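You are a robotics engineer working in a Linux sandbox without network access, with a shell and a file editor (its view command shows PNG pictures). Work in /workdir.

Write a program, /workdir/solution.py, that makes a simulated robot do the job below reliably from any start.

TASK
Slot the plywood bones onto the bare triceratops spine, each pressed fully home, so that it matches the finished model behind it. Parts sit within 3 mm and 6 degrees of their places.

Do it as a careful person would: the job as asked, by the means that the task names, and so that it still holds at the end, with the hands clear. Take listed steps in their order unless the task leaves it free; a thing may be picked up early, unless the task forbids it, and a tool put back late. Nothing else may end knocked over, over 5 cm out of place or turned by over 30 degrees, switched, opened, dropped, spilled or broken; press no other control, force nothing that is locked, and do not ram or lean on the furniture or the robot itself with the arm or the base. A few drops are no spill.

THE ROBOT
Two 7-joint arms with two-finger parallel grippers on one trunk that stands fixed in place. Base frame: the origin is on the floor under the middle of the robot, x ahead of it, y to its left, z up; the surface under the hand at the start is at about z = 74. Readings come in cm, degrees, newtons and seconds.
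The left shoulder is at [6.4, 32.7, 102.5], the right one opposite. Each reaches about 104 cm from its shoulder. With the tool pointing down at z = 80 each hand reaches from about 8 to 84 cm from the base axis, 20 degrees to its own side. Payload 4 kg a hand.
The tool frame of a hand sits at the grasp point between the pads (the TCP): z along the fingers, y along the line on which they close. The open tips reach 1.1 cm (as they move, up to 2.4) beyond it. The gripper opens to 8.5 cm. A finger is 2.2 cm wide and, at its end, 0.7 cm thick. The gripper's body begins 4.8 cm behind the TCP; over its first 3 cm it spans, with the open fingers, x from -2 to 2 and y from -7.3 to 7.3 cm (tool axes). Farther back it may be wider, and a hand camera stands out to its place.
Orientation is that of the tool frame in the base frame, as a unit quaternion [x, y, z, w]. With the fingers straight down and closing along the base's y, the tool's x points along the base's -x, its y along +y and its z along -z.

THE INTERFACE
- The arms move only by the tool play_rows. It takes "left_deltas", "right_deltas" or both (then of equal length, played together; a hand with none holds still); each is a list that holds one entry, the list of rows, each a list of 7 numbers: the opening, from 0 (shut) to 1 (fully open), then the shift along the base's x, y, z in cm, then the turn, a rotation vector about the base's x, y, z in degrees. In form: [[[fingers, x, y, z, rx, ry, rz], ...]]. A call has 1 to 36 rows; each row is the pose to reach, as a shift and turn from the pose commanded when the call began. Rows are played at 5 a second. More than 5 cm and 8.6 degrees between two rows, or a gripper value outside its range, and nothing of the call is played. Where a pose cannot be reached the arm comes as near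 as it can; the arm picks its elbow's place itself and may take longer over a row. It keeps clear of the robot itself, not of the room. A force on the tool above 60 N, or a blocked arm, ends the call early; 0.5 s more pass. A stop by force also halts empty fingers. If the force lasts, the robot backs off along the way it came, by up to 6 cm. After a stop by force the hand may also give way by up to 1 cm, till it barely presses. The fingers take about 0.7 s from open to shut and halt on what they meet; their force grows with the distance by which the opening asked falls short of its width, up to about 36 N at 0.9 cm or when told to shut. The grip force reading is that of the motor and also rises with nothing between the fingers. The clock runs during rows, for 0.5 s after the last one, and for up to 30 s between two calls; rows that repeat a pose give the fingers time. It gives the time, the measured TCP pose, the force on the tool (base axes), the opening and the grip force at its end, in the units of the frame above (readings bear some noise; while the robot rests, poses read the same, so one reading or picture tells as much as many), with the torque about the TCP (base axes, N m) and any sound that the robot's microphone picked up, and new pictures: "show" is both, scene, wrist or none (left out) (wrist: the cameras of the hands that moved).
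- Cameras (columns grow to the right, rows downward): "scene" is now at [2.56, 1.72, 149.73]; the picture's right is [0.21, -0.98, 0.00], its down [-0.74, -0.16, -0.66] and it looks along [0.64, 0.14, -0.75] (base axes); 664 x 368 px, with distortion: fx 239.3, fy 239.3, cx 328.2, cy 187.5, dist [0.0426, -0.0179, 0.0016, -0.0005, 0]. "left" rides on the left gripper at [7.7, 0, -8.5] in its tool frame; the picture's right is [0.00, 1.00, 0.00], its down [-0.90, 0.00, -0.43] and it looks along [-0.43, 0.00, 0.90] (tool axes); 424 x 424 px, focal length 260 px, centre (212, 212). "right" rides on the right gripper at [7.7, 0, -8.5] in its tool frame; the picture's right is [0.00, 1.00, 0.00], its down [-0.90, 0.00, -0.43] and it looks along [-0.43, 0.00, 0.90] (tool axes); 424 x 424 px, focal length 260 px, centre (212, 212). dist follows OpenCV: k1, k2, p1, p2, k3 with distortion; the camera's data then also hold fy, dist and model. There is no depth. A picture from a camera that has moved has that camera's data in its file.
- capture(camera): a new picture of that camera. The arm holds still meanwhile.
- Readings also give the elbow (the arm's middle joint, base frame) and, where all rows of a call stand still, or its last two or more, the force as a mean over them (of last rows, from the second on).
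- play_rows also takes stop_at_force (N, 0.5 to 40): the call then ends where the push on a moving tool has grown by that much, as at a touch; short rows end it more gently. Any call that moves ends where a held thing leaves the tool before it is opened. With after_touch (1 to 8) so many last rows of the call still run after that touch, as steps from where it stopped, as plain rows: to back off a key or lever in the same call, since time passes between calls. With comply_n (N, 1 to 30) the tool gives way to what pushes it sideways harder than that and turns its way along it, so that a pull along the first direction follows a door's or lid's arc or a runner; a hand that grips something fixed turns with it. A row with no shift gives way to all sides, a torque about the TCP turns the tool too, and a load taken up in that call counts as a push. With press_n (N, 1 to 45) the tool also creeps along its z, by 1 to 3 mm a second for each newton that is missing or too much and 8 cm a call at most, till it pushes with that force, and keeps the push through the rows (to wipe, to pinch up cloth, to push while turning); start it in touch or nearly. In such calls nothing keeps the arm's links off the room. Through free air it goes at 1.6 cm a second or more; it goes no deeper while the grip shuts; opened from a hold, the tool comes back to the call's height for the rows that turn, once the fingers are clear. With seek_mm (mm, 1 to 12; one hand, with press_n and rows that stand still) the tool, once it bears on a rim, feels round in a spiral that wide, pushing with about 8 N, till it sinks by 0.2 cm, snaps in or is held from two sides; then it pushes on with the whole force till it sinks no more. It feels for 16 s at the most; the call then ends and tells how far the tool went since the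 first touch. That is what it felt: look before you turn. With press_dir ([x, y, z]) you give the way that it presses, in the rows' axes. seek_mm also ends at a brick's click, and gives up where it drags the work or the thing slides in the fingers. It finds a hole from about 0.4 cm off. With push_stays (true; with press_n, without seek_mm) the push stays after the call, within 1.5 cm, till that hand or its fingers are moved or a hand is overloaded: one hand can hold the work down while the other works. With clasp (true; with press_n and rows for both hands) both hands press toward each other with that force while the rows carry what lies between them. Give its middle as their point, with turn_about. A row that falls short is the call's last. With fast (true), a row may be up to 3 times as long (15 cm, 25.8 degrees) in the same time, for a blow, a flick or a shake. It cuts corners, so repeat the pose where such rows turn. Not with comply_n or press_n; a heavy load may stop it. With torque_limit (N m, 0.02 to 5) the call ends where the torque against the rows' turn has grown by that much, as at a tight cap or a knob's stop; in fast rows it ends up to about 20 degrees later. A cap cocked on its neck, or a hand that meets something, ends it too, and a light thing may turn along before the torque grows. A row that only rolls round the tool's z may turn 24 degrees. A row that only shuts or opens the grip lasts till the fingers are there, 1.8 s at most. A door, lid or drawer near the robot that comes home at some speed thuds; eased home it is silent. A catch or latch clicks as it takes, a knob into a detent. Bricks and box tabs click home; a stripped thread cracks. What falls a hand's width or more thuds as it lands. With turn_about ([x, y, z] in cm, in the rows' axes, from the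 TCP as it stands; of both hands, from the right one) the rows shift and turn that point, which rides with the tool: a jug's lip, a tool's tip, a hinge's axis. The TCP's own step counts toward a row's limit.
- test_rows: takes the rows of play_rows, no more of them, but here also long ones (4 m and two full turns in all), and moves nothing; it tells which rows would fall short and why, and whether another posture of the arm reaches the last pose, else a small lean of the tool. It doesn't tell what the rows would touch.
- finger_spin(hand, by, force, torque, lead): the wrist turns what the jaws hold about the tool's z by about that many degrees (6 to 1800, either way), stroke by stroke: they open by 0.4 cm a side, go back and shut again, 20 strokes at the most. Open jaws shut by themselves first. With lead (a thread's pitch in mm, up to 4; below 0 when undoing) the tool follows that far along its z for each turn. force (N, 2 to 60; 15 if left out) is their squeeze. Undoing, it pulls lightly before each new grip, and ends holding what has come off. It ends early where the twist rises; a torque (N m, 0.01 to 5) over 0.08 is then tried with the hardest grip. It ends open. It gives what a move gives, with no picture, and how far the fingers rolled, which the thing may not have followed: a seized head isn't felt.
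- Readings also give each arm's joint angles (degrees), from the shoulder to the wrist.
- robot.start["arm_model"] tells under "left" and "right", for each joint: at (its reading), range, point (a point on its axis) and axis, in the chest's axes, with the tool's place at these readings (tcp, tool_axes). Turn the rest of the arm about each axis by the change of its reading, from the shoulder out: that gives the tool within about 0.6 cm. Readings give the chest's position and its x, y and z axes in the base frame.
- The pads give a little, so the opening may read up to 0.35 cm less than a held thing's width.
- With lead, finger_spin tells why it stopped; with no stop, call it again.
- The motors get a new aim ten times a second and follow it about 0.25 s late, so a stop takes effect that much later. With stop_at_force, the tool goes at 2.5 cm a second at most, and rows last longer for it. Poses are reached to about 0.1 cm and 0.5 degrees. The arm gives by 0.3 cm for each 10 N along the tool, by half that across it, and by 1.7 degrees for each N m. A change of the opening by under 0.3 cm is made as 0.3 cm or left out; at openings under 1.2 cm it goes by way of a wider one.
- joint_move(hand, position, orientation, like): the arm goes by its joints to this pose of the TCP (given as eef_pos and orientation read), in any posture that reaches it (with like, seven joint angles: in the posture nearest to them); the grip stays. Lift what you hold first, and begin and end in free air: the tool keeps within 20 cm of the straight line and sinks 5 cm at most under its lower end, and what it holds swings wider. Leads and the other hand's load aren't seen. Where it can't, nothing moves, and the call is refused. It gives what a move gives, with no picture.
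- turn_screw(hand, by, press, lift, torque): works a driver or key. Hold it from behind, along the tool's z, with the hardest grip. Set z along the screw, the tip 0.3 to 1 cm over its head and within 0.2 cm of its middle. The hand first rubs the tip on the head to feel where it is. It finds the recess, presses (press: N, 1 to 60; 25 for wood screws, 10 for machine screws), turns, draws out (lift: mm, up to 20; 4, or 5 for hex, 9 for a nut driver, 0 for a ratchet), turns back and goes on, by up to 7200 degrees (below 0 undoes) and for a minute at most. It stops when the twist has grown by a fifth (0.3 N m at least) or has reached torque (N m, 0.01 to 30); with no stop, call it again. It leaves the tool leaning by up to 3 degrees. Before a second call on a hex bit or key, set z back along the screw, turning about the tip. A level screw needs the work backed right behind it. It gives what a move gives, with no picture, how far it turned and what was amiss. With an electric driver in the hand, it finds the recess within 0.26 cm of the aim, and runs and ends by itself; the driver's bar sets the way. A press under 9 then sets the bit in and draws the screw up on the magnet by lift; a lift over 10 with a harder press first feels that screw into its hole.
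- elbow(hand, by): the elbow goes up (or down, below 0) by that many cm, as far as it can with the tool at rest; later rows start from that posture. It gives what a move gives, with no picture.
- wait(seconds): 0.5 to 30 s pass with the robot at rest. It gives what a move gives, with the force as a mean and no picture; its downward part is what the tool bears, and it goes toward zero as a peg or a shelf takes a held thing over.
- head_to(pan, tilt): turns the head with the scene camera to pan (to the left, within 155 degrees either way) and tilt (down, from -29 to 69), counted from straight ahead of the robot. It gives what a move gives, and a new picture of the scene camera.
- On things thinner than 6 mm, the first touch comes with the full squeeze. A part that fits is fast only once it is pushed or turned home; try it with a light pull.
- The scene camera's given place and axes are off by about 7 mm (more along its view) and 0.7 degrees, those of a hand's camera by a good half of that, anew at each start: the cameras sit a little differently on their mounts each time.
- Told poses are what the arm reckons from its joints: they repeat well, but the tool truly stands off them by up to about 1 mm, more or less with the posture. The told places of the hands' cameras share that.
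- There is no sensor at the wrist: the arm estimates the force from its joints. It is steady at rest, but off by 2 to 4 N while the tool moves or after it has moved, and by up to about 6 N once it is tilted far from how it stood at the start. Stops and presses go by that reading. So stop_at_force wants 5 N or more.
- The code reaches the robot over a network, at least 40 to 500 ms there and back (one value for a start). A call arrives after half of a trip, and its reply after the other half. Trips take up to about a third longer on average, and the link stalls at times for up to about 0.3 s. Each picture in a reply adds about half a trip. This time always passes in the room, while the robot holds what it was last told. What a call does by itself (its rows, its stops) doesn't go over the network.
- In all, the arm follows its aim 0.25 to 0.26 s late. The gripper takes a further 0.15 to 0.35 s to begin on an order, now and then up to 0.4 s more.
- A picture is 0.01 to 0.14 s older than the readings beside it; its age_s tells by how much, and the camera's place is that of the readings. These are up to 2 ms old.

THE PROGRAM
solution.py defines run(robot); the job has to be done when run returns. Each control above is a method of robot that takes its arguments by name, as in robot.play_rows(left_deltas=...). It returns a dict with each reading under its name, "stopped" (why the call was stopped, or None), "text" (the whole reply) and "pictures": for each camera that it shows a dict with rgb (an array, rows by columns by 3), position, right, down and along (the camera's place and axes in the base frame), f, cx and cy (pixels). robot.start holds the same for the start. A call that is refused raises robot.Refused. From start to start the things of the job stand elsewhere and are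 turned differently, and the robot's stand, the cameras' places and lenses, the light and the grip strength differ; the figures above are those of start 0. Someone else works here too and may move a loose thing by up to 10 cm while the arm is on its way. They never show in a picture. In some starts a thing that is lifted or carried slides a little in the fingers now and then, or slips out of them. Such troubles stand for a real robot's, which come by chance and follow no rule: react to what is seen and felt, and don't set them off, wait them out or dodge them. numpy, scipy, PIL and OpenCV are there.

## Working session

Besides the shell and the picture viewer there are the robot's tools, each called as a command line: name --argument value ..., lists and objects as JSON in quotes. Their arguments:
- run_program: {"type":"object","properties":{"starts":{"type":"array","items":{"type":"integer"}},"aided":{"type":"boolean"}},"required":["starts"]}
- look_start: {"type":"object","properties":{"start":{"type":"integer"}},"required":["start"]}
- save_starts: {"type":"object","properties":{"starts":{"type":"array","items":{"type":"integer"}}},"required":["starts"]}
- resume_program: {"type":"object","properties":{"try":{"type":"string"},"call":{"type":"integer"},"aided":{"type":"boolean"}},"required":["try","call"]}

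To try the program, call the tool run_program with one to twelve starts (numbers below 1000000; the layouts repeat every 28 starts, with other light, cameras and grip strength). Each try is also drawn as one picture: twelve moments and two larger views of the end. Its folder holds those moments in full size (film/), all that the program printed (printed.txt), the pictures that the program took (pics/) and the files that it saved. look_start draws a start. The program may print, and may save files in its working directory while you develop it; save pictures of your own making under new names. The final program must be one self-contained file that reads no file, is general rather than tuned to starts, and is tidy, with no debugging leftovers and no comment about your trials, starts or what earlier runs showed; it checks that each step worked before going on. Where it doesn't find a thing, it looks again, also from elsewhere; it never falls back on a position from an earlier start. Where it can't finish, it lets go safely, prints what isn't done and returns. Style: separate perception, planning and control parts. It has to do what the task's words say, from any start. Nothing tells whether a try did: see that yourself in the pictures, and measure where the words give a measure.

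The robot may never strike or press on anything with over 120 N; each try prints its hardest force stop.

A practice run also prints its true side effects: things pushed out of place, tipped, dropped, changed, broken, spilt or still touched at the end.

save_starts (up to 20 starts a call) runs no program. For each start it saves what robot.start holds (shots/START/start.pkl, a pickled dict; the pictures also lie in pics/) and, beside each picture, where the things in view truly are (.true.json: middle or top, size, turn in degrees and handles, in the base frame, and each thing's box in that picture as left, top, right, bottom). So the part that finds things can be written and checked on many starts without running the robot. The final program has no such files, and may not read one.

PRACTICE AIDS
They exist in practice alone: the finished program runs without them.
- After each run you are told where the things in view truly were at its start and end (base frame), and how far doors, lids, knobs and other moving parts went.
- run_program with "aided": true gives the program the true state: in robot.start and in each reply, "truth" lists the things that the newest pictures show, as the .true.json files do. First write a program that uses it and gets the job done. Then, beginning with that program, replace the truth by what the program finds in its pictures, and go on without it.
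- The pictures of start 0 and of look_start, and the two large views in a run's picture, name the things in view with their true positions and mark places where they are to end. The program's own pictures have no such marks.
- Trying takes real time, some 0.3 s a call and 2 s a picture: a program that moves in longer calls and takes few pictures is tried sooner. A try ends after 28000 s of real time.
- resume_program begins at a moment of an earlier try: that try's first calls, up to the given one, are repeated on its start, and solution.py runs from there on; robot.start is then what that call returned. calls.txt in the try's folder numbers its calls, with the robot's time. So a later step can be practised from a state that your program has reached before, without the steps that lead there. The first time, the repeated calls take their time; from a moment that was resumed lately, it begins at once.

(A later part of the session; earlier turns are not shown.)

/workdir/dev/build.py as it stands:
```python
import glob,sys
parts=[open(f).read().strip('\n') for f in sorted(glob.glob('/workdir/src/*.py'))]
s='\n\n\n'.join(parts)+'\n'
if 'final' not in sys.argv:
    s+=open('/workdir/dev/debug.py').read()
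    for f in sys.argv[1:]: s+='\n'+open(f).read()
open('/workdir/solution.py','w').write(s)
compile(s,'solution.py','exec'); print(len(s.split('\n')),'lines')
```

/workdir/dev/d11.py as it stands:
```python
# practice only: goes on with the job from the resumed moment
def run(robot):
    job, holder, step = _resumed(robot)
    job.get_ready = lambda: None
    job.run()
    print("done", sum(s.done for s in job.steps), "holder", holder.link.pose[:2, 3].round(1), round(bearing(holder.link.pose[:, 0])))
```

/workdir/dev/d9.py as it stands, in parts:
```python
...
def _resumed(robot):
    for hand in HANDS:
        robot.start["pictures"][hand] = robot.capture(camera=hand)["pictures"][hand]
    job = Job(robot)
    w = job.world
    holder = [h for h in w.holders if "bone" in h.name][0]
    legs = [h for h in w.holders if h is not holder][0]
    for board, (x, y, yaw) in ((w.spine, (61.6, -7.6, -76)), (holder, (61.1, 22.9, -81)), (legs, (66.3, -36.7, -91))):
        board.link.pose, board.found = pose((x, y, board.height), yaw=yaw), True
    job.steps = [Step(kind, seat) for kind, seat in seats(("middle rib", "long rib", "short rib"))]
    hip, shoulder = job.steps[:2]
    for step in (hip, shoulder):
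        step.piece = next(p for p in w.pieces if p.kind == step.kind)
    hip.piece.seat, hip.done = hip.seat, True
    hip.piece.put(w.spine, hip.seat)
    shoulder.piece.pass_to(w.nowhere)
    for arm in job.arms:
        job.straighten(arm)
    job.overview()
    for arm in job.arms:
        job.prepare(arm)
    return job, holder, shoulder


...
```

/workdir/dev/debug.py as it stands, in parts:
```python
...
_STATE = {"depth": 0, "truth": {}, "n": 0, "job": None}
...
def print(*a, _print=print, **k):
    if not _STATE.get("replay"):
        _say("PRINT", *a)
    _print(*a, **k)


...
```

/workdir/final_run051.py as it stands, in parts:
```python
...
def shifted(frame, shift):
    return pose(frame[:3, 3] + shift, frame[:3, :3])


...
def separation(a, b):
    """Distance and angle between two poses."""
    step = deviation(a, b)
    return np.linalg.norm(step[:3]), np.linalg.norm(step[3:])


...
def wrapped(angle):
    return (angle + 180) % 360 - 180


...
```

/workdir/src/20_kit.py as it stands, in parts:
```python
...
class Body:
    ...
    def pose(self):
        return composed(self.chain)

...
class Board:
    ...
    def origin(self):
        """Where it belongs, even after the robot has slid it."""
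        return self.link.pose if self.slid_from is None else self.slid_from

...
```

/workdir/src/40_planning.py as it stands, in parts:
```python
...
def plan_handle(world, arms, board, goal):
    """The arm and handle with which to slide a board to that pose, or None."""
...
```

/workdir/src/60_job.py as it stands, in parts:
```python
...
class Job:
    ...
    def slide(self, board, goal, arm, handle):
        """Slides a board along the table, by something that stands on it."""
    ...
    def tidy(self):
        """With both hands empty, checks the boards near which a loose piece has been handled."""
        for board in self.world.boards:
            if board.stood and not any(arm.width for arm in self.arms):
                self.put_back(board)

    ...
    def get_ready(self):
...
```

```bash
cd /workdir; grep -A5 "> set_down" runs/055_start267/trace.txt | grep -E "set_down|gap 4.6" | cut -c1-100 | sed -n 14,70p; grep -n "stray " runs/055_start267/trace.txt | cut -c1-150 | tail -30
```

```text
        #263 t1076 l 19r [41.85 -9.88 93.87] F [ 0.2 -0.5 -2.9] gap 4.6 [41, 40, -17, 71, 12, 71, -9
    > set_down  long rib
      #316 t1179 l 2r [57.95 46.08 83.85] F [0.4 0.5 1.2] gap 4.6 [-15, 42, -1, 85, 1, 53, -1] 
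        #317 t1184 l 16r [57.94 46.06 93.93] F [ 0.2  0.5 -0.7] gap 4.6 [-15, 35, -1, 77, 1, 67, 0] 
    > set_down  short rib
      #369 t1304 l 2r [41.92 30.09 80.69] F [0.6 0.5 1.5] gap 4.6 [4, 30, 0, 121, 0, 29, 0] 
        #370 t1311 l 20r [41.89 30.1  93.91] F [ 0.7 -0.5 -1.6] gap 4.6 [4, 14, 0, 111, 0, 54, 0] 
    > set_down  shoulder bone
      #432 t1446 r 2r [ 41.85 -49.98  80.3 ] F [-0.6  0.2  1.9] gap 4.6 [-28, 33, -4, 115, 4, 32, -4
        #433 t1452 r 21r [ 41.85 -49.94  93.99] F [-1.9 -0.3 -0.6] gap 4.6 [-30, 19, -5, 105, 2, 56,
    > set_down  hind leg
      #500 t1682 r 2r [ 45.97 -34.02  83.29] F [-1.1 -1.1  1.4] gap 4.6 [-8, 30, -9, 112, 8, 38, -7]
        #501 t1687 r 17r [ 45.92 -34.08  93.97] F [-0.2  1.9 -0.7] gap 4.6 [-10, 20, -11, 104, 4, 57
    > set_down  hind leg
      #611 t2055 r 2r [41.94 13.97 82.63] F [0.1 1.5 1.8] gap 4.6 [58, 50, 11, 72, -10, 59, 7] 
    > set_down  middle rib
      #701 t2287 r 2r [ 41.95 -18.    82.19] F [-0.8  1.6  1.6] gap 4.6 [28, 30, 8, 115, -7, 35, 8] 
        #702 t2293 r 18r [ 41.94 -18.01  93.95] F [-0.7 -1.3  0.3] gap 4.6 [29, 18, 9, 106, -4, 56, 
    > set_down  long rib
      #766 t2433 l 2r [37.91 -5.95 83.39] F [ 0.6 -0.4  1.1] gap 4.6 [39, 41, -19, 91, 16, 50, -13] 
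        #767 t2439 l 17r [37.95 -5.91 93.88] F [1.4 1.7 0.7] gap 4.6 [38, 34, -21, 83, 12, 66, -10] 
    > set_down  short rib
      #857 t2675 r 2r [37.89 26.04 80.52] F [ 0.2 -0.2  3.4] gap 4.6 [55, 64, -19, 46, 18, 72, -8] 
    > set_down  shoulder bone
    > set_down  hind leg
      #986 t3044 r 2r [ 45.92 -33.99  82.54] F [-2.3  0.5  2.3] gap 4.6 [-16, 32, -20, 113, 18, 38, 
        #987 t3050 r 18r [ 45.9  -34.    93.94] F [-0.2  0.7 -0.9] gap 4.6 [-21, 21, -26, 104, 11, 5
    > set_down  hind leg
      #1055 t3284 r 2r [37.95 10.07 82.51] F [-1.8  0.3  3.2] gap 4.6 [37, 47, -29, 84, 26, 55, -20]
    > set_down  middle rib
      #1166 t3572 l 2r [ 37.97 -21.87  81.6 ] F [2.5 0.7 0.5] gap 4.6 [65, 57, 13, 58, -11, 66, 6] 
    > set_down  long rib
      #1244 t3773 r 2r [37.95 -5.99 83.33] F [0.2 0.9 3.1] gap 4.6 [19, 36, -31, 108, 26, 44, -24] 
        #1245 t3779 r 17r [37.87 -6.   93.98] F [-0.1  1.3 -0.2] gap 4.6 [14, 26, -37, 100, 18, 60, 
        > set_down  short rib
          #1289 t3938 r 2r [37.9  26.03 85.46] F [-1.2  0.9  2.9] gap 4.6 [61, 60, -2, 43, 2, 77, -1
            #1290 t3943 r 15r [37.87 25.97 94.  ] F [-1.8  0.9 -1.1] gap 4.6 [61, 58, -2, 32, 2, 90,
        > set_down  short rib
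          #1353 t4172 r 2r [37.87 25.97 92.14] F [-2.   0.3  1.4] gap 4.6 [65, 58, 12, 36, -10, 87, 
    > set_down  frill
      #1495 t4624 r 2r [ 45.96 -13.96  80.08] F [-1.7 -0.5  1.7] gap 4.6 [23, 37, -3, 106, 2, 37, -2
        #1496 t4630 r 21r [ 45.93 -13.99  94.01] F [-1.6 -1.4 -0.6] gap 4.6 [22, 24, -4, 96, 1, 60, 
11208:        > locate_stray  short rib   
11209:          stray 0.46 [ 38.12 -21.85  77.91] normal [ 0.85  0.52 -0.03] ERR [  0.22 -47.85   1.21] tilt 2/0
11222:        > locate_stray  short rib   
11223:          stray 0.48 [ 38.12 -21.86  78.03] normal [-0.86 -0.51  0.03] ERR [  0.22 -47.86   1.33] tilt 2/0
11358:        > locate_stray  short rib   
11359:          stray 0.36 [37.88 -6.25 79.56] normal [-0.54  0.84 -0.  ] ERR [  0.08 -32.15   2.86] tilt 4/0
11372:        > locate_stray  short rib   
11373:          stray 0.43 [37.96 -5.95 79.79] normal [-0.63  0.78  0.  ] ERR [  0.16 -31.85   3.09] tilt 0/0
11383:        > locate_stray  short rib   
11384:          stray 0.42 [37.96 -5.94 79.81] normal [-0.66  0.75  0.01] ERR [  0.16 -31.84   3.11] tilt 0/0
11782:        > locate_stray  short rib   
11783:          stray 0.32 [37.84 25.94 87.66] normal [-0.81  0.58  0.02] ERR [ 0.14  0.24 10.96] tilt 2/0
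11793:        > locate_stray  short rib   
11794:          stray 0.29 [37.92 26.21 87.74] normal [-0.89  0.46  0.  ] ERR [ 0.22  0.51 11.04] tilt 5/0
11804:        > locate_stray  short rib   
11805:          stray 0.20 [37.42 24.85 81.73] normal [-0.88  0.47  0.11] ERR [-0.28 -0.85  5.03] tilt 35/0
11828:        > locate_stray  short rib   
11829:          stray 0.21 [55.58 27.03 77.47] normal [0.99 0.15 0.05] ERR [17.88  1.33  0.77] tilt 3/0
11846:        > locate_stray  short rib   
11847:          stray 0.30 [55.23 27.04 76.83] normal [0.99 0.14 0.08] ERR [17.53  1.34  0.13] tilt 5/0
11863:        > locate_stray  short rib   
11864:          stray 0.32 [38.16 25.63 81.47] normal [-0.93  0.35 -0.13] ERR [ 0.46 -0.07  4.77] tilt 11/0
11890:        > locate_stray  short rib   
11891:          stray 0.34 [37.99 25.66 81.36] normal [-0.92  0.37 -0.08] ERR [ 0.29 -0.04  4.66] tilt 8/0
11903:        > locate_stray  short rib   
11904:          stray 0.54 [37.81 25.71 76.77] normal [-0.88  0.48 -0.  ] ERR [0.11 0.01 0.07] tilt 1/0
11953:        > locate_stray  frill   
11954:          stray 0.53 [40.79 41.77 77.02] normal [ 0.24 -0.97  0.  ] ERR [ 0.09 -0.03  0.02] tilt 0/0
12017:        > locate_stray  frill   
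12018:          stray 0.87 [55.32  8.97 74.25] normal [-0.02  0.01  1.  ] ERR [ 0.12 -0.03 -0.05] tilt 91/90
```

```bash
cd /workdir; sed -i 's/^    job = Job(robot)$/    job = _STATE["job"] = Job(robot)/' dev/d9.py; grep -n "_STATE" dev/d9.py; python3 dev/build.py dev/d9.py dev/d11.py; cat dev/d2.py; cat dev/d5.py
```

```text
5:    job = _STATE["job"] = Job(robot)
3109 lines
# practice only: lets pieces go on the way, to practise getting them back
DROP_CHANCE = 0.3
_play, _take = Arm.play, Job.take


def _dropping_take(self, step):
    if "rng" not in _STATE:
        _STATE["rng"] = np.random.default_rng(int(self.rig.reading["t"] * 1000))
    rng = _STATE["rng"]
    _STATE["fuse"] = None
    _take(self, step)
    if rng.random() < DROP_CHANCE:
        _STATE["fuse"] = int(rng.choice([rng.integers(1, 9), rng.integers(1, 30)]))


def _dropping_play(self, poses, **options):
    if self.width and _STATE.get("fuse") is not None:
        if _STATE["fuse"] < len(poses[:30]) and not options:
            cut, _STATE["fuse"] = _STATE["fuse"], None
            poses = (poses + poses[-1:] * 3)[:cut + 3]
            rows = [np.r_[0.2 * (i >= cut), t[:3, 3] - self.aim[:3, 3], turn_vector(t[:3, :3] @ self.aim[:3, :3].T)].tolist() for i, t in enumerate(poses)]
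            _say("DROP")
            self.rig.call("play_rows", **{self.hand + "_deltas": [rows + rows[-1:] * 2]})
            self.aim = self.link.pose = self.tool
            return _play(self, [self.aim] * 3)
        _STATE["fuse"] = max(_STATE["fuse"] - len(poses), 0)
    return _play(self, poses, **options)


Job.take, Arm.play = _dropping_take, _dropping_play
# practice only: lets pieces go on the way, to practise getting them back
DROP_CHANCE = 0.3
_play, _take = Arm.play, Job.take


def _dropping_take(self, step):
    if "rng" not in _STATE:
        _STATE["rng"] = np.random.default_rng(int(self.rig.reading["t"] * 1000))
    rng = _STATE["rng"]
    _STATE["fuse"] = None
    _take(self, step)
    if rng.random() < (1 if step.kind == "frill" else 0.12):
        _STATE["fuse"] = int(rng.choice([rng.integers(1, 9), rng.integers(1, 30)]))


def _dropping_play(self, poses, **options):
    if self.width and _STATE.get("fuse") is not None:
        if _STATE["fuse"] < len(poses[:30]) and not options:
            cut, _STATE["fuse"] = _STATE["fuse"], None
            poses = (poses + poses[-1:] * 3)[:cut + 3]
            rows = [np.r_[0.2 * (i >= cut), t[:3, 3] - self.aim[:3, 3], turn_vector(t[:3, :3] @ self.aim[:3, :3].T)].tolist() for i, t in enumerate(poses)]
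            _say("DROP")
            self.rig.call("play_rows", **{self.hand + "_deltas": [rows + rows[-1:] * 2]})
            self.aim = self.link.pose = self.tool
            return _play(self, [self.aim] * 3)
        _STATE["fuse"] = max(_STATE["fuse"] - len(poses), 0)
    return _play(self, poses, **options)


Job.take, Arm.play = _dropping_take, _dropping_play
```

resume_program --try "052_start267" --call 125 --aided true

```text
start 267: the program ran to its end; ended at 1396 s after 334 calls; force stops 0; side effects: none; picture: runs/056_start267/film.png
truly, at the start (base frame, cm): dinosaur spine middle [61.6, -7.6, 80.8], turned -76.0 degrees; middle rib middle [59.0, 29.4, 78.1], turned -178.0 degrees; long rib middle [63.3, 30.3, 78.9], turned -178.0 degrees; short rib middle [54.6, 29.2, 77.4], turned -178.0 degrees; brown hip bone middle [63.7, 20.8, 77.3], turned -178.0 degrees; green hind leg middle [68.8, -32.7, 79.6], turned -91.0 degrees; green hind leg middle [68.7, -40.7, 79.6], turned -91.0 degrees; yellow shoulder bone middle [59.3, 20.6, 77.3], turned -178.0 degrees; blue foreleg middle [63.8, -32.7, 79.3], turned -91.0 degrees; blue foreleg middle [63.7, -40.7, 79.3], turned -91.0 degrees; orange frill middle [55.0, 19.9, 77.7], turned -178.0 degrees; leg holder middle [66.3, -36.7, 74.9], turned -91.0 degrees; bone holder middle [59.2, 24.6, 74.9], turned -88.0 degrees
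truly, at the end (base frame, cm): dinosaur spine middle [61.6, -7.6, 80.8], turned -76.0 degrees; middle rib middle [60.7, -4.2, 85.4], turned -75.0 degrees; long rib middle [61.4, -6.9, 84.6], turned -75.0 degrees; short rib middle [62.1, -9.6, 85.8], turned -76.0 degrees; brown hip bone middle [60.0, -1.5, 86.1], turned -75.0 degrees; green hind leg middle [63.2, 0.2, 81.8], turned -76.0 degrees; green hind leg middle [56.4, -1.5, 81.8], turned -75.0 degrees; yellow shoulder bone middle [62.8, -12.3, 85.6], turned -76.0 degrees; blue foreleg middle [59.7, -14.1, 81.4], turned -76.0 degrees; blue foreleg middle [66.4, -12.4, 81.4], turned -76.0 degrees; orange frill middle [63.7, -15.6, 86.1], turned -76.0 degrees
shoulder bone: it was penned in on its holder
hind leg: the piece slipped out of the right hand
done 10 holder [60.7 23. ] -82
```

View /workdir/runs/056_start267/film.png

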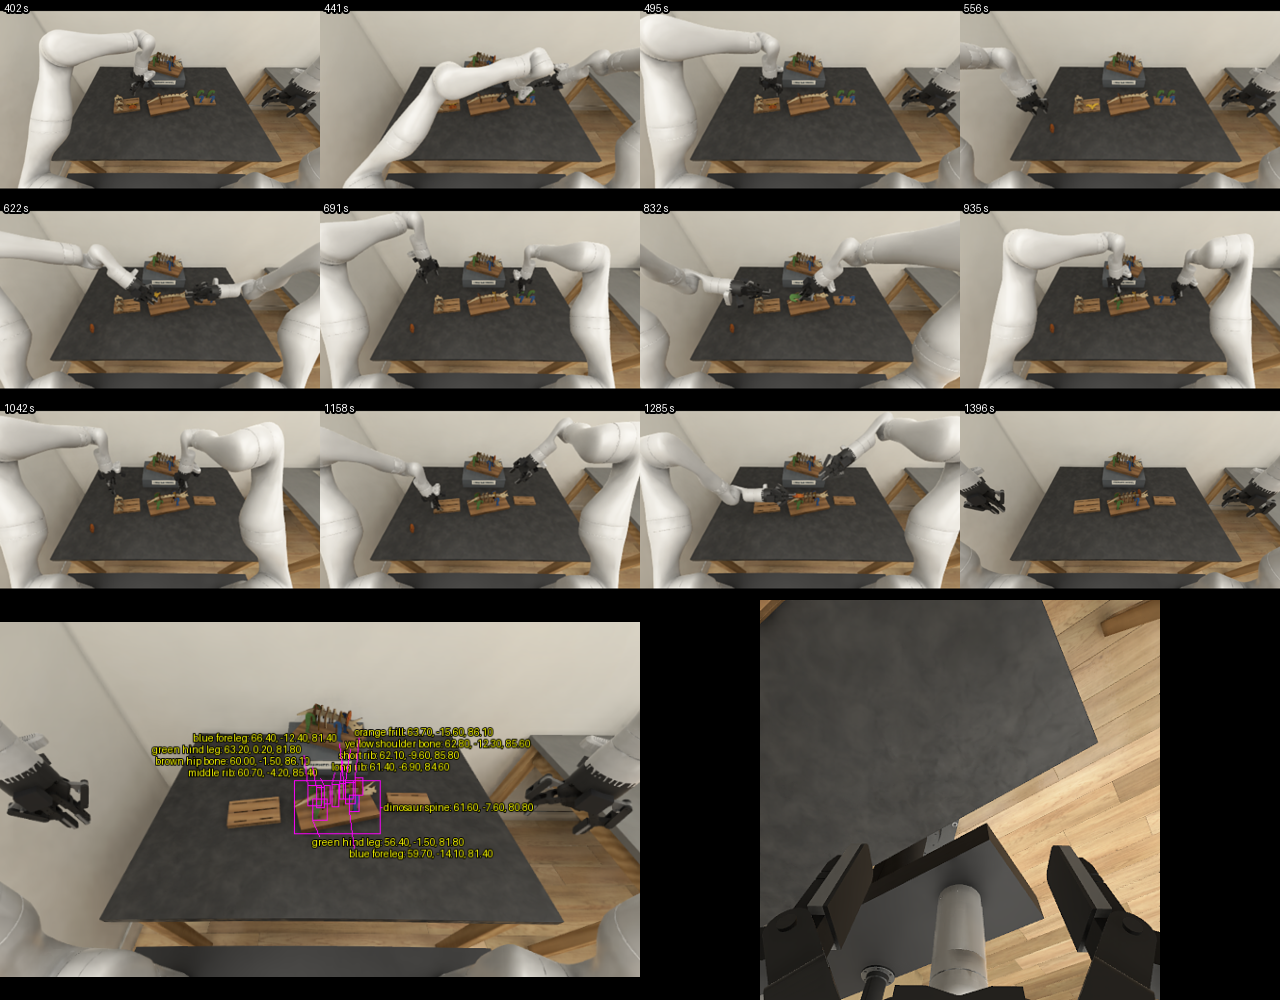

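```bash
cd /workdir; grep -nE "PRINT|CRASH|put_back|make_way|holder \[" runs/056_start267/trace.txt | cut -c1-150 | tail -40
```

```text
10:    leg holder [ 66.3 -36.7  74. ] -91.0
19:      bone holder [61.37 23.31 74.  ] -80.5 ERR [0.17 0.11] 0.5
25:      bone holder [61.23 22.92 74.  ] -80.5 ERR [ 0.03 -0.28] 0.5
42:    bone holder [61.24 23.2  73.99] -80.7
50:      leg holder [ 66.41 -36.76  74.  ] -91.0 ERR [ 0.11 -0.06] -0.0
56:      leg holder [ 66.42 -36.72  74.  ] -91.0 ERR [ 0.12 -0.02] -0.0
76:    leg holder [ 66.29 -36.65  73.99] -90.8 ERR [-0.01  0.05] 0.2
94:          bone holder [61.2  23.21 74.  ] -80.9 ERR [0.   0.01] 0.1
102:            bone holder [61.23 23.21 73.99] -80.8 ERR [0.03 0.01] 0.2
110:            bone holder [61.19 23.14 74.  ] -80.7 ERR [-0.01 -0.06] 0.3
118:      > make_way  shoulder bone
147:  PRINT shoulder bone: it was penned in on its holder
155:      > put_back  bone holder
163:              bone holder [60.69 23.05 74.01] -81.7 ERR [ 0.09 -0.05] 0.3
172:          bone holder [60.66 23.   73.99] -81.8 ERR [ 0.06 -0.1 ] 0.2
180:            bone holder [60.69 23.02 74.  ] -81.9 ERR [ 0.09 -0.08] 0.1
188:            bone holder [60.65 22.95 74.  ] -81.8 ERR [ 0.05 -0.15] 0.2
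271:      > put_back  bone holder
279:              bone holder [60.7  23.07 74.01] -81.8 ERR [ 0.1  -0.03] 0.2
282:      > sight  right leg holder [ 68.9 -31.6  83.2]
287:          leg holder [ 66.31 -36.64  73.99] -90.8 ERR [0.01 0.06] 0.2
346:      > sight  right leg holder [ 68.8 -39.6  83.2]
351:          leg holder [ 66.35 -36.63  74.  ] -90.8 ERR [0.05 0.07] 0.2
366:  PRINT hind leg: the piece slipped out of the right hand
382:          leg holder [ 66.25 -36.58  74.  ] -90.9 ERR [0.05 0.12] 0.1
390:            leg holder [ 66.26 -36.67  74.01] -91.0 ERR [0.06 0.03] 0.0
398:            leg holder [ 66.3  -36.73  73.99] -91.1 ERR [ 0.1  -0.03] -0.1
495:      > put_back  leg holder
504:              leg holder [ 66.27 -36.58  73.99] -90.9 ERR [0.07 0.12] 0.1
507:      > sight  right leg holder [ 63.7 -41.6  82.7]
513:          leg holder [ 66.29 -36.65  73.99] -91.0 ERR [0.09 0.05] 0.0
573:      > sight  right leg holder [ 63.8 -33.7  82.7]
578:          leg holder [ 66.26 -36.65  74.  ] -91.0 ERR [0.06 0.05] -0.0
635:      > sight  left bone holder [60.  27.8 82.4]
640:          bone holder [60.64 23.   73.99] -81.8 ERR [ 0.04 -0.1 ] 0.2
697:      > sight  left bone holder [64.2 29.2 83.9]
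702:          bone holder [60.64 23.02 74.  ] -81.9 ERR [ 0.04 -0.08] 0.1
760:      > sight  left bone holder [55.6 27.5 81.1]
765:          bone holder [60.66 22.99 74.  ] -82.0 ERR [ 0.06 -0.11] -0.0
988:PRINT done 10 holder [60.7 23. ] -82
```

```bash
cd /workdir; sed -n 335,423p src/40_planning.py
```

```text
                cost = (leaning + weakness + work_strain(arm.model, pick, HOLDER_DEPTH + 0.4)
                        + work_strain(arm.model, place, LOW_HOVER))
                if (cost < (best.cost if best else np.inf)
                        and has_room(world, pick, piece.carrier) and has_room(world, place, world.spine)):
                    best = Transfer(piece, arm, grasp, end, cost)
    return best


def stock(world, kind):
    return [piece for piece in world.pieces if piece.kind == kind and piece.carrier in world.holders]


def plan_step(world, arms, kind, seat):
    """The easiest transfer of any piece of that kind from a holder, or None."""
    plans = [plan_transfer(world, arms, piece, seat) for piece in stock(world, kind)]
    return min(filter(None, plans), key=lambda plan: plan.cost, default=None)


def outlook(world, arms, steps, chosen=None):
    """What the steps (or the chosen ones among them) would cost, done one after another."""
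    before = [(piece, piece.carrier, piece.link.pose) for piece in world.pieces]
    costs = {}
    for index, (kind, seat) in enumerate(steps):
        plan = None
        if chosen is None or index in chosen:
            plan = plan_step(world, arms, kind, seat)
            costs[index] = plan.cost if plan else IMPOSSIBLE
        (plan.piece if plan else stock(world, kind)[0]).put(world.spine, plan.seat if plan else seat)
    for piece, carrier, frame in before:
        piece.put(carrier, frame)
    return costs


def slide_goals(world, board):
    """Poses near a board's own place to which it can be slid without touching another."""
    others = cKDTree(cloud([body for each in world.boards if each is not board for body in each.fixed[:2]])[:, :2])
    footprint = transform(board.fixed[0].chain[1].pose, board.fixed[0].plate.cloud)
    for direction, angle in itertools.product(range(90, 271, 30), (0, -20, 20)):
        goal = shifted(board.origin @ pose(yaw=angle), MOST_SLIDE * turn(UP * direction)[:, 0])
        points = transform(goal, footprint)
        if others.query(points[:, :2])[0].min() > 3 and world.inside_table(points).min() > 3:
            yield goal


def handles(world, board):
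    """Tool poses, in a board's frame, that pinch something by which it can be slid."""
    for tilt, side in itertools.product((0, -10, 10, -20, 20, -30, 30), (1, -1)):
        if board is world.spine:
            yield from (pinch((x, 0, z), tilt, side) for x, z in ((0, 10.4), (-2.8, 10.5), (-12.8, 8.6), (11.3, 8.2)))
        else:
            yield from (piece.link.pose @ tool for piece in world.on(board)
                        for _, tool in face_grasps(piece.kind, tilt, side)[:1])


def plan_handle(world, arms, board, goal):
    """The arm and handle with which to slide a board to that pose, or None."""
    options = [(work_strain(arm.model, board.link.pose @ handle, 2) + work_strain(arm.model, goal @ handle, 2)
                + np.linalg.norm(handle[:2, 3]) / 6 + 6 * (1 + handle[2, 2]), arm, handle)
               for handle in handles(world, board) for arm in arms]
    own = transform(inverse(board.link.pose), cloud(world.group(board) + world.loose()))
    for cost, arm, handle in sorted(options, key=by_first):
        if (cost < np.inf and hand_shape(PICK_GAP).clearance(handle, own) > 0.35
                and all(has_room(world, place @ handle, board) for place in (board.link.pose, goal))):
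            return arm, handle
    return None


def plan_slide(world, arms, steps):
    """Where a step is out of easy reach: (board, goal, arm, handle) of a slide that helps, or None."""
    costs = outlook(world, arms, steps)
    hard = [index for index, cost in costs.items() if cost > AWKWARD]
    if not hard:
        return None

    def cost_with(board, goal, chosen=None):
        was, board.link.pose = board.link.pose, goal
        total = sum(outlook(world, arms, steps, chosen).values())
        board.link.pose = was
        return total + separation(board.origin, goal)[1] / 40

    kinds = {steps[index][0] for index in hard}
    boards = [world.spine] + [board for board in world.holders if any(piece.kind in kinds for piece in world.on(board))]
    slides = sorted(((board, goal) for board in boards for goal in slide_goals(world, board)),
                    key=lambda slide: cost_with(*slide, hard))
    for total, board, goal in sorted(((cost_with(*slide), *slide) for slide in slides[:5]), key=by_first):
        handle = total < sum(costs.values()) - 2 and plan_handle(world, arms, board, goal)
        if handle:
            return board, goal, *handle
    return None
```

```bash
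cd /workdir; cat > dev/d12.py <<'EOF'
# practice only: pushes each holder out of place, then lets the job put it back
def run(robot):
    job = _STATE["job"] = Job(robot)
    _STATE["now"] = robot.start.get("truth")
    job.get_ready()
    w = job.world
    for board in w.holders:
        first = board.origin.copy()
        board.stood = board.link.pose, board.origin
        kept = board.slid_from
        goal = shifted(board.link.pose @ pose(yaw=25), (-6.5, np.sign(first[1, 3]) * 3.0, 0))
        job.slide(board, goal, *plan_handle(w, job.arms, board, goal))
        board.slid_from = kept
        print(board.name, "pushed", np.round(separation(first, board.link.pose), 1))
        job.tidy()
        print(board.name, "back", np.round(separation(first, board.link.pose), 1), "stood", board.stood is not None)
EOF
python3 dev/build.py dev/d12.py
```

```text
3089 lines
```

run_program --starts '[267,255]' --aided true

```text
start 267: the program ran to its end; ended at 245 s after 79 calls; force stops 0; side effects: none; picture: runs/057_start267/film.png
truly, at the start (base frame, cm): dinosaur spine middle [61.6, -7.6, 80.8], turned -76.0 degrees; middle rib middle [59.0, 29.4, 78.1], turned -178.0 degrees; long rib middle [63.3, 30.3, 78.9], turned -178.0 degrees; short rib middle [54.6, 29.2, 77.4], turned -178.0 degrees; brown hip bone middle [63.7, 20.8, 77.3], turned -178.0 degrees; green hind leg middle [68.8, -32.7, 79.6], turned -91.0 degrees; green hind leg middle [68.7, -40.7, 79.6], turned -91.0 degrees; yellow shoulder bone middle [59.3, 20.6, 77.3], turned -178.0 degrees; blue foreleg middle [63.8, -32.7, 79.3], turned -91.0 degrees; blue foreleg middle [63.7, -40.7, 79.3], turned -91.0 degrees; orange frill middle [55.0, 19.9, 77.7], turned -178.0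 degrees; leg holder middle [66.3, -36.7, 74.9], turned -91.0 degrees; bone holder middle [59.2, 24.6, 74.9], turned -88.0 degrees
truly, at the end (base frame, cm): dinosaur spine middle [61.6, -7.6, 80.8], turned -76.0 degrees; middle rib middle [58.9, 29.6, 78.1], turned -178.0 degrees; long rib middle [63.3, 30.5, 78.9], turned -177.0 degrees; short rib middle [54.5, 29.4, 77.4], turned -178.0 degrees; brown hip bone middle [63.7, 21.0, 77.3], turned -177.0 degrees; green hind leg middle [68.6, -32.7, 79.6], turned -90.0 degrees; green hind leg middle [68.6, -40.7, 79.6], turned -90.0 degrees; yellow shoulder bone middle [59.3, 20.7, 77.4], turned -177.0 degrees; blue foreleg middle [63.6, -32.7, 79.3], turned -89.0 degrees; blue foreleg middle [63.7, -40.7, 79.3], turned -90.0 degrees; orange frill middle [54.9, 20.1, 77.7], turned -177.0 degrees; bone holder middle [59.1, 24.8, 74.9], turned -87.0 degrees; leg holder middle [66.2, -36.7, 74.9], turned -89.0 degrees; finished model middle [96.5, -5.7, 90.6], turned -115.0 degrees
bone holder pushed [ 7.1 24.5]
bone holder back [0.3 0.2] stood False
leg holder pushed [ 7.1 23.6]
leg holder back [0.1 1.2] stood False

start 255: the program ran to its end; ended at 230 s after 78 calls; force stops 0; side effects: none; picture: runs/057_start255/film.png
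truly, at the start (base frame, cm): dinosaur spine middle [61.2, -5.6, 80.8], turned -64.0 degrees; middle rib middle [59.6, 28.3, 78.1], turned -171.0 degrees; long rib middle [63.8, 29.7, 78.9], turned -171.0 degrees; short rib middle [55.3, 27.6, 77.4], turned -171.0 degrees; brown hip bone middle [65.3, 20.3, 77.3], turned -171.0 degrees; green hind leg middle [57.6, -32.8, 79.6], turned -101.0 degrees; green hind leg middle [56.1, -40.6, 79.6], turned -101.0 degrees; yellow shoulder bone middle [60.9, 19.6, 77.3], turned -171.0 degrees; blue foreleg middle [52.7, -31.8, 79.3], turned -101.0 degrees; blue foreleg middle [51.2, -39.7, 79.3], turned -101.0 degrees; orange frill middle [56.7, 18.5, 77.7], turned -171.0 degrees; leg holder middle [54.4, -36.2, 74.9], turned -101.0 degrees; bone holder middle [60.3, 23.6, 74.9], turned -81.0 degrees
truly, at the end (base frame, cm): dinosaur spine middle [61.2, -5.6, 80.8], turned -64.0 degrees; middle rib middle [59.6, 28.5, 78.1], turned -171.0 degrees; long rib middle [63.8, 29.9, 78.9], turned -171.0 degrees; short rib middle [55.2, 27.7, 77.4], turned -171.0 degrees; brown hip bone middle [65.4, 20.5, 77.3], turned -171.0 degrees; green hind leg middle [57.4, -32.7, 79.6], turned -100.0 degrees; green hind leg middle [56.0, -40.6, 79.6], turned -101.0 degrees; yellow shoulder bone middle [61.0, 19.7, 77.4], turned -171.0 degrees; blue foreleg middle [52.5, -31.8, 79.3], turned -100.0 degrees; blue foreleg middle [51.1, -39.7, 79.3], turned -100.0 degrees; orange frill middle [56.7, 18.6, 77.7], turned -171.0 degrees; leg holder middle [54.3, -36.2, 74.9], turned -100.0 degrees; bone holder middle [60.3, 23.7, 74.9], turned -81.0 degrees; finished model middle [90.8, -5.9, 90.6], turned -116.0 degrees
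bone holder pushed [ 7.  24.7]
bone holder back [0.2 0.7] stood False
leg holder pushed [ 6.9 24.8]
leg holder back [0.1 1.3] stood False
```

```bash
cd /workdir; sed -e 's/^DROP_CHANCE = 0.3/DROP_CHANCE = 0.3/' -e 's/int(rng.choice(\[rng.integers(1, 9), rng.integers(1, 30)\]))/int(rng.integers(1, 5))/' dev/d2.py > dev/d13.py; cat >> dev/d13.py <<'EOF'
_whole = run


def run(robot):
    _whole(robot)
    end = robot.head_to(pan=0, tilt=48).get("truth") or []
    for t in robot.start["truth"]:
        for e in end:
            if e["name"] == t["name"] and "holder" in t["name"]:
                print(t["name"], "moved", round(float(np.linalg.norm(np.subtract(e["centre"], t["centre"]))), 1), round(wrapped(e["yaw"] - t["yaw"])))
EOF
grep -n "fuse\"\] = int" dev/d13.py; python3 dev/build.py dev/d13.py
```

```text
13:        _STATE["fuse"] = int(rng.integers(1, 5))
3113 lines
```

run_program --starts '[249,252,255,258,261,264]' --aided true

```text
start 249: the program ran to its end; ended at 1052 s after 360 calls; force stops 0; side effects: none; picture: runs/058_start249/film.png
truly, at the start (base frame, cm): dinosaur spine middle [48.3, -6.2, 80.8], turned 174.0 degrees; middle rib middle [57.1, 23.1, 78.1], turned -161.0 degrees; long rib middle [61.0, 25.1, 78.9], turned -161.0 degrees; short rib middle [52.9, 21.6, 77.4], turned -161.0 degrees; brown hip bone middle [64.1, 16.1, 77.3], turned -161.0 degrees; green hind leg middle [56.7, -32.4, 79.6], turned -90.0 degrees; green hind leg middle [56.8, -40.4, 79.6], turned -90.0 degrees; yellow shoulder bone middle [59.9, 14.7, 77.3], turned -161.0 degrees; blue foreleg middle [51.7, -32.5, 79.3], turned -90.0 degrees; blue foreleg middle [51.8, -40.5, 79.3], turned -90.0 degrees; orange frill middle [55.9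, 12.8, 77.7], turned -161.0 degrees; bone holder middle [58.6, 18.5, 74.9], turned -71.0 degrees; leg holder middle [54.3, -36.4, 74.9], turned -90.0 degrees
truly, at the end (base frame, cm): dinosaur spine middle [48.3, -6.2, 80.8], turned 174.0 degrees; middle rib middle [51.8, -6.6, 85.4], turned 174.0 degrees; long rib middle [49.1, -6.3, 84.6], turned 174.0 degrees; short rib middle [46.3, -6.0, 85.8], turned 174.0 degrees; brown hip bone middle [54.6, -6.9, 86.1], turned 174.0 degrees; green hind leg middle [55.1, -10.4, 81.8], turned 174.0 degrees; green hind leg middle [55.9, -3.5, 81.8], turned 174.0 degrees; yellow shoulder bone middle [43.5, -5.7, 85.6], turned 174.0 degrees; blue foreleg middle [42.2, -9.1, 81.4], turned 174.0 degrees; blue foreleg middle [42.9, -2.1, 81.4], turned 174.0 degrees; orange frill middle [40.1, -5.3, 86.1], turned 174.0 degrees; leg holder middle [54.2, -36.4, 74.9], turned -90.0 degrees
hip bone: the piece slipped out of the left hand
foreleg: the piece slipped out of the right hand
foreleg: the piece slipped out of the right hand
done 10 CPU 261 calls 359 t 1050.5
leg holder moved 0.1 0

start 252: the program ran to its end; ended at 1242 s after 421 calls; force stops 0; side effects: none; picture: runs/058_start252/film.png
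truly, at the start (base frame, cm): dinosaur spine middle [68.0, 10.4, 80.8], turned -164.0 degrees; middle rib middle [66.2, 39.8, 78.1], turned 160.0 degrees; long rib middle [70.5, 38.9, 78.9], turned 160.0 degrees; short rib middle [62.0, 41.3, 77.4], turned 160.0 degrees; brown hip bone middle [67.2, 30.0, 77.3], turned 160.0 degrees; green hind leg middle [64.5, -10.8, 79.6], turned -94.0 degrees; green hind leg middle [64.0, -18.8, 79.6], turned -94.0 degrees; yellow shoulder bone middle [63.1, 31.5, 77.3], turned 160.0 degrees; blue foreleg middle [59.6, -10.4, 79.3], turned -94.0 degrees; blue foreleg middle [59.0, -18.4, 79.3], turned -94.0 degrees; orange frill middle [58.8, 32.5, 77.7], turned 160.0 degrees; leg holder middle [61.8, -14.6, 74.9], turned -94.0 degrees; bone holder middle [64.5, 35.2, 74.9], turned -110.0 degrees
truly, at the end (base frame, cm): dinosaur spine middle [64.2, 10.5, 80.8], turned -164.0 degrees; middle rib middle [67.6, 11.4, 85.4], turned 16.0 degrees; long rib middle [64.9, 10.7, 84.6], turned 16.0 degrees; short rib middle [62.2, 9.9, 85.8], turned -164.0 degrees; brown hip bone middle [70.3, 12.2, 86.1], turned 16.0 degrees; green hind leg middle [70.2, 15.8, 81.8], turned -164.0 degrees; green hind leg middle [72.1, 9.1, 81.8], turned -164.0 degrees; yellow shoulder bone middle [59.5, 9.1, 85.6], turned 16.0 degrees; blue foreleg middle [57.7, 12.3, 81.4], turned -164.0 degrees; blue foreleg middle [59.6, 5.5, 81.4], turned -164.0 degrees; orange frill middle [56.3, 8.2, 86.1], turned 16.0 degrees
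shoulder bone: the piece slipped out of the left hand
hind leg: the piece slipped out of the left hand
hind leg: it lay where it could not be gripped
hind leg: it lay where it could not be gripped
foreleg: the piece slipped out of the right hand
short rib: the piece slipped out of the left hand
done 10 CPU 299 calls 420 t 1240.9

start 255: the program ran to its end; ended at 987 s after 368 calls; force stops 0; side effects: none; picture: runs/058_start255/film.png
truly, at the start (base frame, cm): dinosaur spine middle [61.2, -5.6, 80.8], turned -64.0 degrees; middle rib middle [59.6, 28.3, 78.1], turned -171.0 degrees; long rib middle [63.8, 29.7, 78.9], turned -171.0 degrees; short rib middle [55.3, 27.6, 77.4], turned -171.0 degrees; brown hip bone middle [65.3, 20.3, 77.3], turned -171.0 degrees; green hind leg middle [57.6, -32.8, 79.6], turned -101.0 degrees; green hind leg middle [56.1, -40.6, 79.6], turned -101.0 degrees; yellow shoulder bone middle [60.9, 19.6, 77.3], turned -171.0 degrees; blue foreleg middle [52.7, -31.8, 79.3], turned -101.0 degrees; blue foreleg middle [51.2, -39.7, 79.3], turned -101.0 degrees; orange frill middle [56.7, 18.5, 77.7], turned -171.0 degrees; leg holder middle [54.4, -36.2, 74.9], turned -101.0 degrees; bone holder middle [60.3, 23.6, 74.9], turned -81.0 degrees
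truly, at the end (base frame, cm): dinosaur spine middle [61.2, -5.7, 80.8], turned -64.0 degrees; middle rib middle [59.7, -2.5, 85.4], turned -64.0 degrees; long rib middle [60.9, -5.0, 84.6], turned -63.0 degrees; short rib middle [62.1, -7.5, 85.8], turned 116.0 degrees; brown hip bone middle [58.4, 0.0, 86.1], turned -64.0 degrees; green hind leg middle [54.9, -0.7, 81.8], turned -64.0 degrees; green hind leg middle [61.2, 2.4, 81.8], turned -64.0 degrees; yellow shoulder bone middle [63.4, -10.0, 85.6], turned -63.0 degrees; blue foreleg middle [60.7, -12.4, 81.4], turned -63.0 degrees; blue foreleg middle [66.9, -9.3, 81.4], turned -63.0 degrees; orange frill middle [64.9, -13.1, 86.1], turned 116.0 degrees; leg holder middle [54.3, -36.2, 74.9], turned -101.0 degrees
hip bone: the piece slipped out of the left hand
hind leg: the piece slipped out of the right hand
foreleg: the piece slipped out of the right hand
short rib: the piece slipped out of the left hand
short rib: the piece slipped out of the left hand
done 10 CPU 201 calls 367 t 985.5
leg holder moved 0.1 0

start 258: the program ran to its end; ended at 1254 s after 436 calls; force stops 0; side effects: none; picture: runs/058_start258/film.png
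truly, at the start (base frame, cm): dinosaur spine middle [58.1, 5.7, 80.8], turned -105.0 degrees; middle rib middle [65.7, 39.5, 78.1], turned 152.0 degrees; long rib middle [69.9, 38.1, 78.9], turned 152.0 degrees; short rib middle [61.8, 41.6, 77.4], turned 152.0 degrees; brown hip bone middle [65.5, 29.7, 77.3], turned 152.0 degrees; green hind leg middle [67.3, -21.8, 79.6], turned -61.0 degrees; green hind leg middle [71.2, -28.9, 79.6], turned -61.0 degrees; yellow shoulder bone middle [61.6, 31.7, 77.3], turned 152.0 degrees; blue foreleg middle [62.9, -24.2, 79.3], turned -61.0 degrees; blue foreleg middle [66.8, -31.3, 79.3], turned -61.0 degrees; orange frill middle [57.4, 33.4, 77.7], turned 152.0 degrees; leg holder middle [67.0, -26.5, 74.9], turned -61.0 degrees; bone holder middle [63.4, 35.3, 74.9], turned -118.0 degrees
truly, at the end (base frame, cm): dinosaur spine middle [58.1, 5.7, 80.8], turned -105.0 degrees; middle rib middle [59.1, 9.2, 85.4], turned 75.0 degrees; long rib middle [58.3, 6.5, 84.6], turned 76.0 degrees; short rib middle [57.6, 3.8, 85.8], turned 75.0 degrees; brown hip bone middle [59.8, 11.9, 86.1], turned 75.0 degrees; green hind leg middle [63.4, 11.8, 81.8], turned -105.0 degrees; green hind leg middle [56.6, 13.6, 81.8], turned -105.0 degrees; yellow shoulder bone middle [56.9, 1.0, 85.6], turned 75.0 degrees; blue foreleg middle [60.0, -0.8, 81.4], turned -105.0 degrees; blue foreleg middle [53.3, 1.0, 81.4], turned -105.0 degrees; orange frill middle [56.0, -2.2, 86.1], turned 75.0 degrees; bone holder middle [63.3, 35.3, 74.9], turned -118.0 degrees
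hind leg: the piece slipped out of the right hand
foreleg: the fingers did not find it in its holder
middle rib: the piece slipped out of the left hand
long rib: the piece slipped out of the left hand
frill: the piece slipped out of the left hand
done 10 CPU 265 calls 435 t 1252.1
bone holder moved 0.1 0

start 261: the program ran to its end; ended at 905 s after 301 calls; force stops 0; side effects: none; picture: runs/058_start261/film.png
truly, at the start (base frame, cm): dinosaur spine middle [70.9, 2.1, 80.8], turned -94.0 degrees; middle rib middle [56.2, 35.5, 78.1], turned -169.0 degrees; long rib middle [60.4, 37.0, 78.9], turned -169.0 degrees; short rib middle [51.9, 34.7, 77.4], turned -169.0 degrees; brown hip bone middle [62.1, 27.7, 77.3], turned -169.0 degrees; green hind leg middle [71.3, -23.2, 79.6], turned -62.0 degrees; green hind leg middle [75.1, -30.3, 79.6], turned -62.0 degrees; yellow shoulder bone middle [57.8, 26.9, 77.3], turned -169.0 degrees; blue foreleg middle [66.9, -25.6, 79.3], turned -62.0 degrees; blue foreleg middle [70.7, -32.6, 79.3], turned -62.0 degrees; orange frill middle [53.6, 25.6, 77.7], turned -169.0 degrees; bone holder middle [57.1, 30.8, 74.9], turned -79.0 degrees
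truly, at the end (base frame, cm): dinosaur spine middle [66.9, 2.0, 80.8], turned -94.0 degrees; middle rib middle [67.1, 5.5, 85.4], turned -94.0 degrees; long rib middle [66.9, 2.7, 84.6], turned -94.0 degrees; short rib middle [66.7, -0.1, 85.8], turned -94.0 degrees; brown hip bone middle [67.3, 8.3, 86.1], turned -94.0 degrees; green hind leg middle [70.9, 8.9, 81.8], turned -95.0 degrees; green hind leg middle [63.9, 9.4, 81.8], turned -94.0 degrees; yellow shoulder bone middle [66.5, -2.9, 85.6], turned -94.0 degrees; blue foreleg middle [70.0, -4.1, 81.4], turned -94.0 degrees; blue foreleg middle [63.0, -3.6, 81.4], turned -94.0 degrees; orange frill middle [66.3, -6.3, 86.1], turned -94.0 degrees; bone holder middle [57.0, 30.8, 74.9], turned -80.0 degrees
middle rib: the piece slipped out of the left hand
done 10 CPU 275 calls 300 t 904.0
bone holder moved 0.1 -1

start 264: the program ran to its end; ended at 1345 s after 468 calls; force stops 0; side effects: none; picture: runs/058_start264/film.png
truly, at the start (base frame, cm): dinosaur spine middle [51.2, 2.2, 80.8], turned -135.0 degrees; middle rib middle [45.9, 42.3, 78.1], turned -158.0 degrees; long rib middle [49.7, 44.6, 78.9], turned -158.0 degrees; short rib middle [41.8, 40.6, 77.4], turned -158.0 degrees; brown hip bone middle [53.2, 35.7, 77.3], turned -158.0 degrees; green hind leg middle [63.9, -25.4, 79.6], turned -78.0 degrees; green hind leg middle [65.6, -33.2, 79.6], turned -78.0 degrees; yellow shoulder bone middle [49.2, 34.1, 77.3], turned -158.0 degrees; blue foreleg middle [59.0, -26.5, 79.3], turned -78.0 degrees; blue foreleg middle [60.7, -34.3, 79.3], turned -78.0 degrees; orange frill middle [45.3, 32.0, 77.7], turned -158.0 degrees; bone holder middle [47.7, 37.8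, 74.9], turned -68.0 degrees; leg holder middle [62.3, -29.8, 74.9], turned -78.0 degrees
truly, at the end (base frame, cm): dinosaur spine middle [51.2, 2.2, 80.8], turned -135.0 degrees; middle rib middle [53.7, 4.7, 85.4], turned -135.0 degrees; long rib middle [51.7, 2.8, 84.6], turned -135.0 degrees; short rib middle [49.8, 0.8, 85.8], turned -135.0 degrees; brown hip bone middle [55.7, 6.7, 86.1], turned -135.0 degrees; green hind leg middle [58.8, 4.8, 81.8], turned -135.0 degrees; green hind leg middle [53.9, 9.8, 81.8], turned -135.0 degrees; yellow shoulder bone middle [47.8, -1.2, 85.6], turned -135.0 degrees; blue foreleg middle [49.5, -4.3, 81.4], turned -135.0 degrees; blue foreleg middle [44.6, 0.6, 81.4], turned -135.0 degrees; orange frill middle [45.3, -3.6, 86.1], turned -135.0 degrees; bone holder middle [47.3, 37.7, 74.9], turned -70.0 degrees
shoulder bone: the piece slipped out of the left hand
shoulder bone: it was penned in on its holder
hind leg: the piece slipped out of the right hand
hind leg: the piece slipped out of the right hand
foreleg: the fingers did not find it in its holder
foreleg: the fingers did not find it in its holder
done 10 CPU 305 calls 467 t 1343.8
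bone holder moved 0.4 -2
```

```bash
cd /workdir; for s in 249 252 255 258 261 264; do echo "== $s"; for h in "bone holder" "leg holder"; do grep -E "^ *$h \[" runs/058_start$s/trace.txt | sed 's/^ *//' | cut -c1-60 | sed -n '1p;$p' | tr '\n' '|'; echo; done; grep -cE "CRASH" runs/058_start$s/trace.txt; grep -E "> (slide|put_back|make_way|draw_out)" runs/058_start$s/trace.txt | sed 's/^ *//' | cut -c1-40 | sort | uniq -c | tr '\n' ';'; echo; done
```

```text
== 249
bone holder [58. 17. 74.] -65.0|bone holder [58.43 18.51 74.02] -71.1 ERR [-0.07  0.01] -0.1|
leg holder [ 54. -37.  74.] -90.0 ERR [-0.3 -0.6] 0.0|leg holder [ 54.02 -36.38  74.  ] -89.8 ERR [-0.18  0.02] 0.|
0
      1 > put_back  bone holder;      1 > put_back  leg holder;      1 > put_back  spine;
== 252
bone holder [65. 36. 74.] -110.0|bone holder [64.66 35.12 74.01] -111.5 ERR [-0.04 -0.08] -0.|
leg holder [ 61. -14.  74.] -100.0|leg holder [ 61.03 -18.95  73.99] -96.4 ERR [0.03 0.05] 0.6|
0
      2 > draw_out  hind leg;      3 > make_way  hind leg;      2 > put_back  bone holder;      4 > put_back  leg holder;      1 > slide  spine [63.2 10.2 74. ] left [ 0;
== 255
bone holder [62. 25. 74.] -85.0|bone holder [60.54 23.65 74.  ] -81.5 ERR [0.04 0.05] 0.5|
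leg holder [ 55. -35.  74.] -105.0 ERR [0.6 1.2] -4.0|leg holder [ 54.4  -36.17  74.01] -101.3 ERR [0.1  0.03] -0.|
0
      3 > put_back  bone holder;      2 > put_back  leg holder;      1 > put_back  spine;
== 258
bone holder [63. 34. 74.] -120.0 ERR [-0.4 -1.3] -2.0|bone holder [63.07 35.06 73.99] -118.0 ERR [-0.23 -0.24] 0.0|
leg holder [ 65. -27.  74.] -65.0|leg holder [ 67.03 -26.48  74.  ] -61.4 ERR [0.03 0.02] -0.4|
0
      3 > put_back  bone holder;      2 > put_back  leg holder;      2 > put_back  spine;
== 261
bone holder [56. 31. 74.] -75.0 ERR [-1.1  0.2] 4.0|bone holder [56.99 30.89 74.  ] -79.7 ERR [-0.11  0.09] 0.3|
leg holder [ 70. -27.  74.] -65.0|leg holder [ 70.98 -27.96  73.99] -61.9 ERR [-0.02 -0.06] 0.|
0
      1 > put_back  bone holder;      1 > slide  spine [66.6  1.4 74. ] right [ ;
== 264
bone holder [48. 39. 74.] -65.0 ERR [0.3 1.2] 3.0|bone holder [46.94 37.44 74.  ] -69.7 ERR [-0.36 -0.26] 0.3|
leg holder [ 62. -30.  74.] -80.0|leg holder [ 62.32 -29.82  74.  ] -77.2 ERR [0.12 0.08] 0.8|
0
      1 > make_way  shoulder bone;      2 > put_back  bone holder;      4 > put_back  leg holder;      1 > put_back  spine;
```

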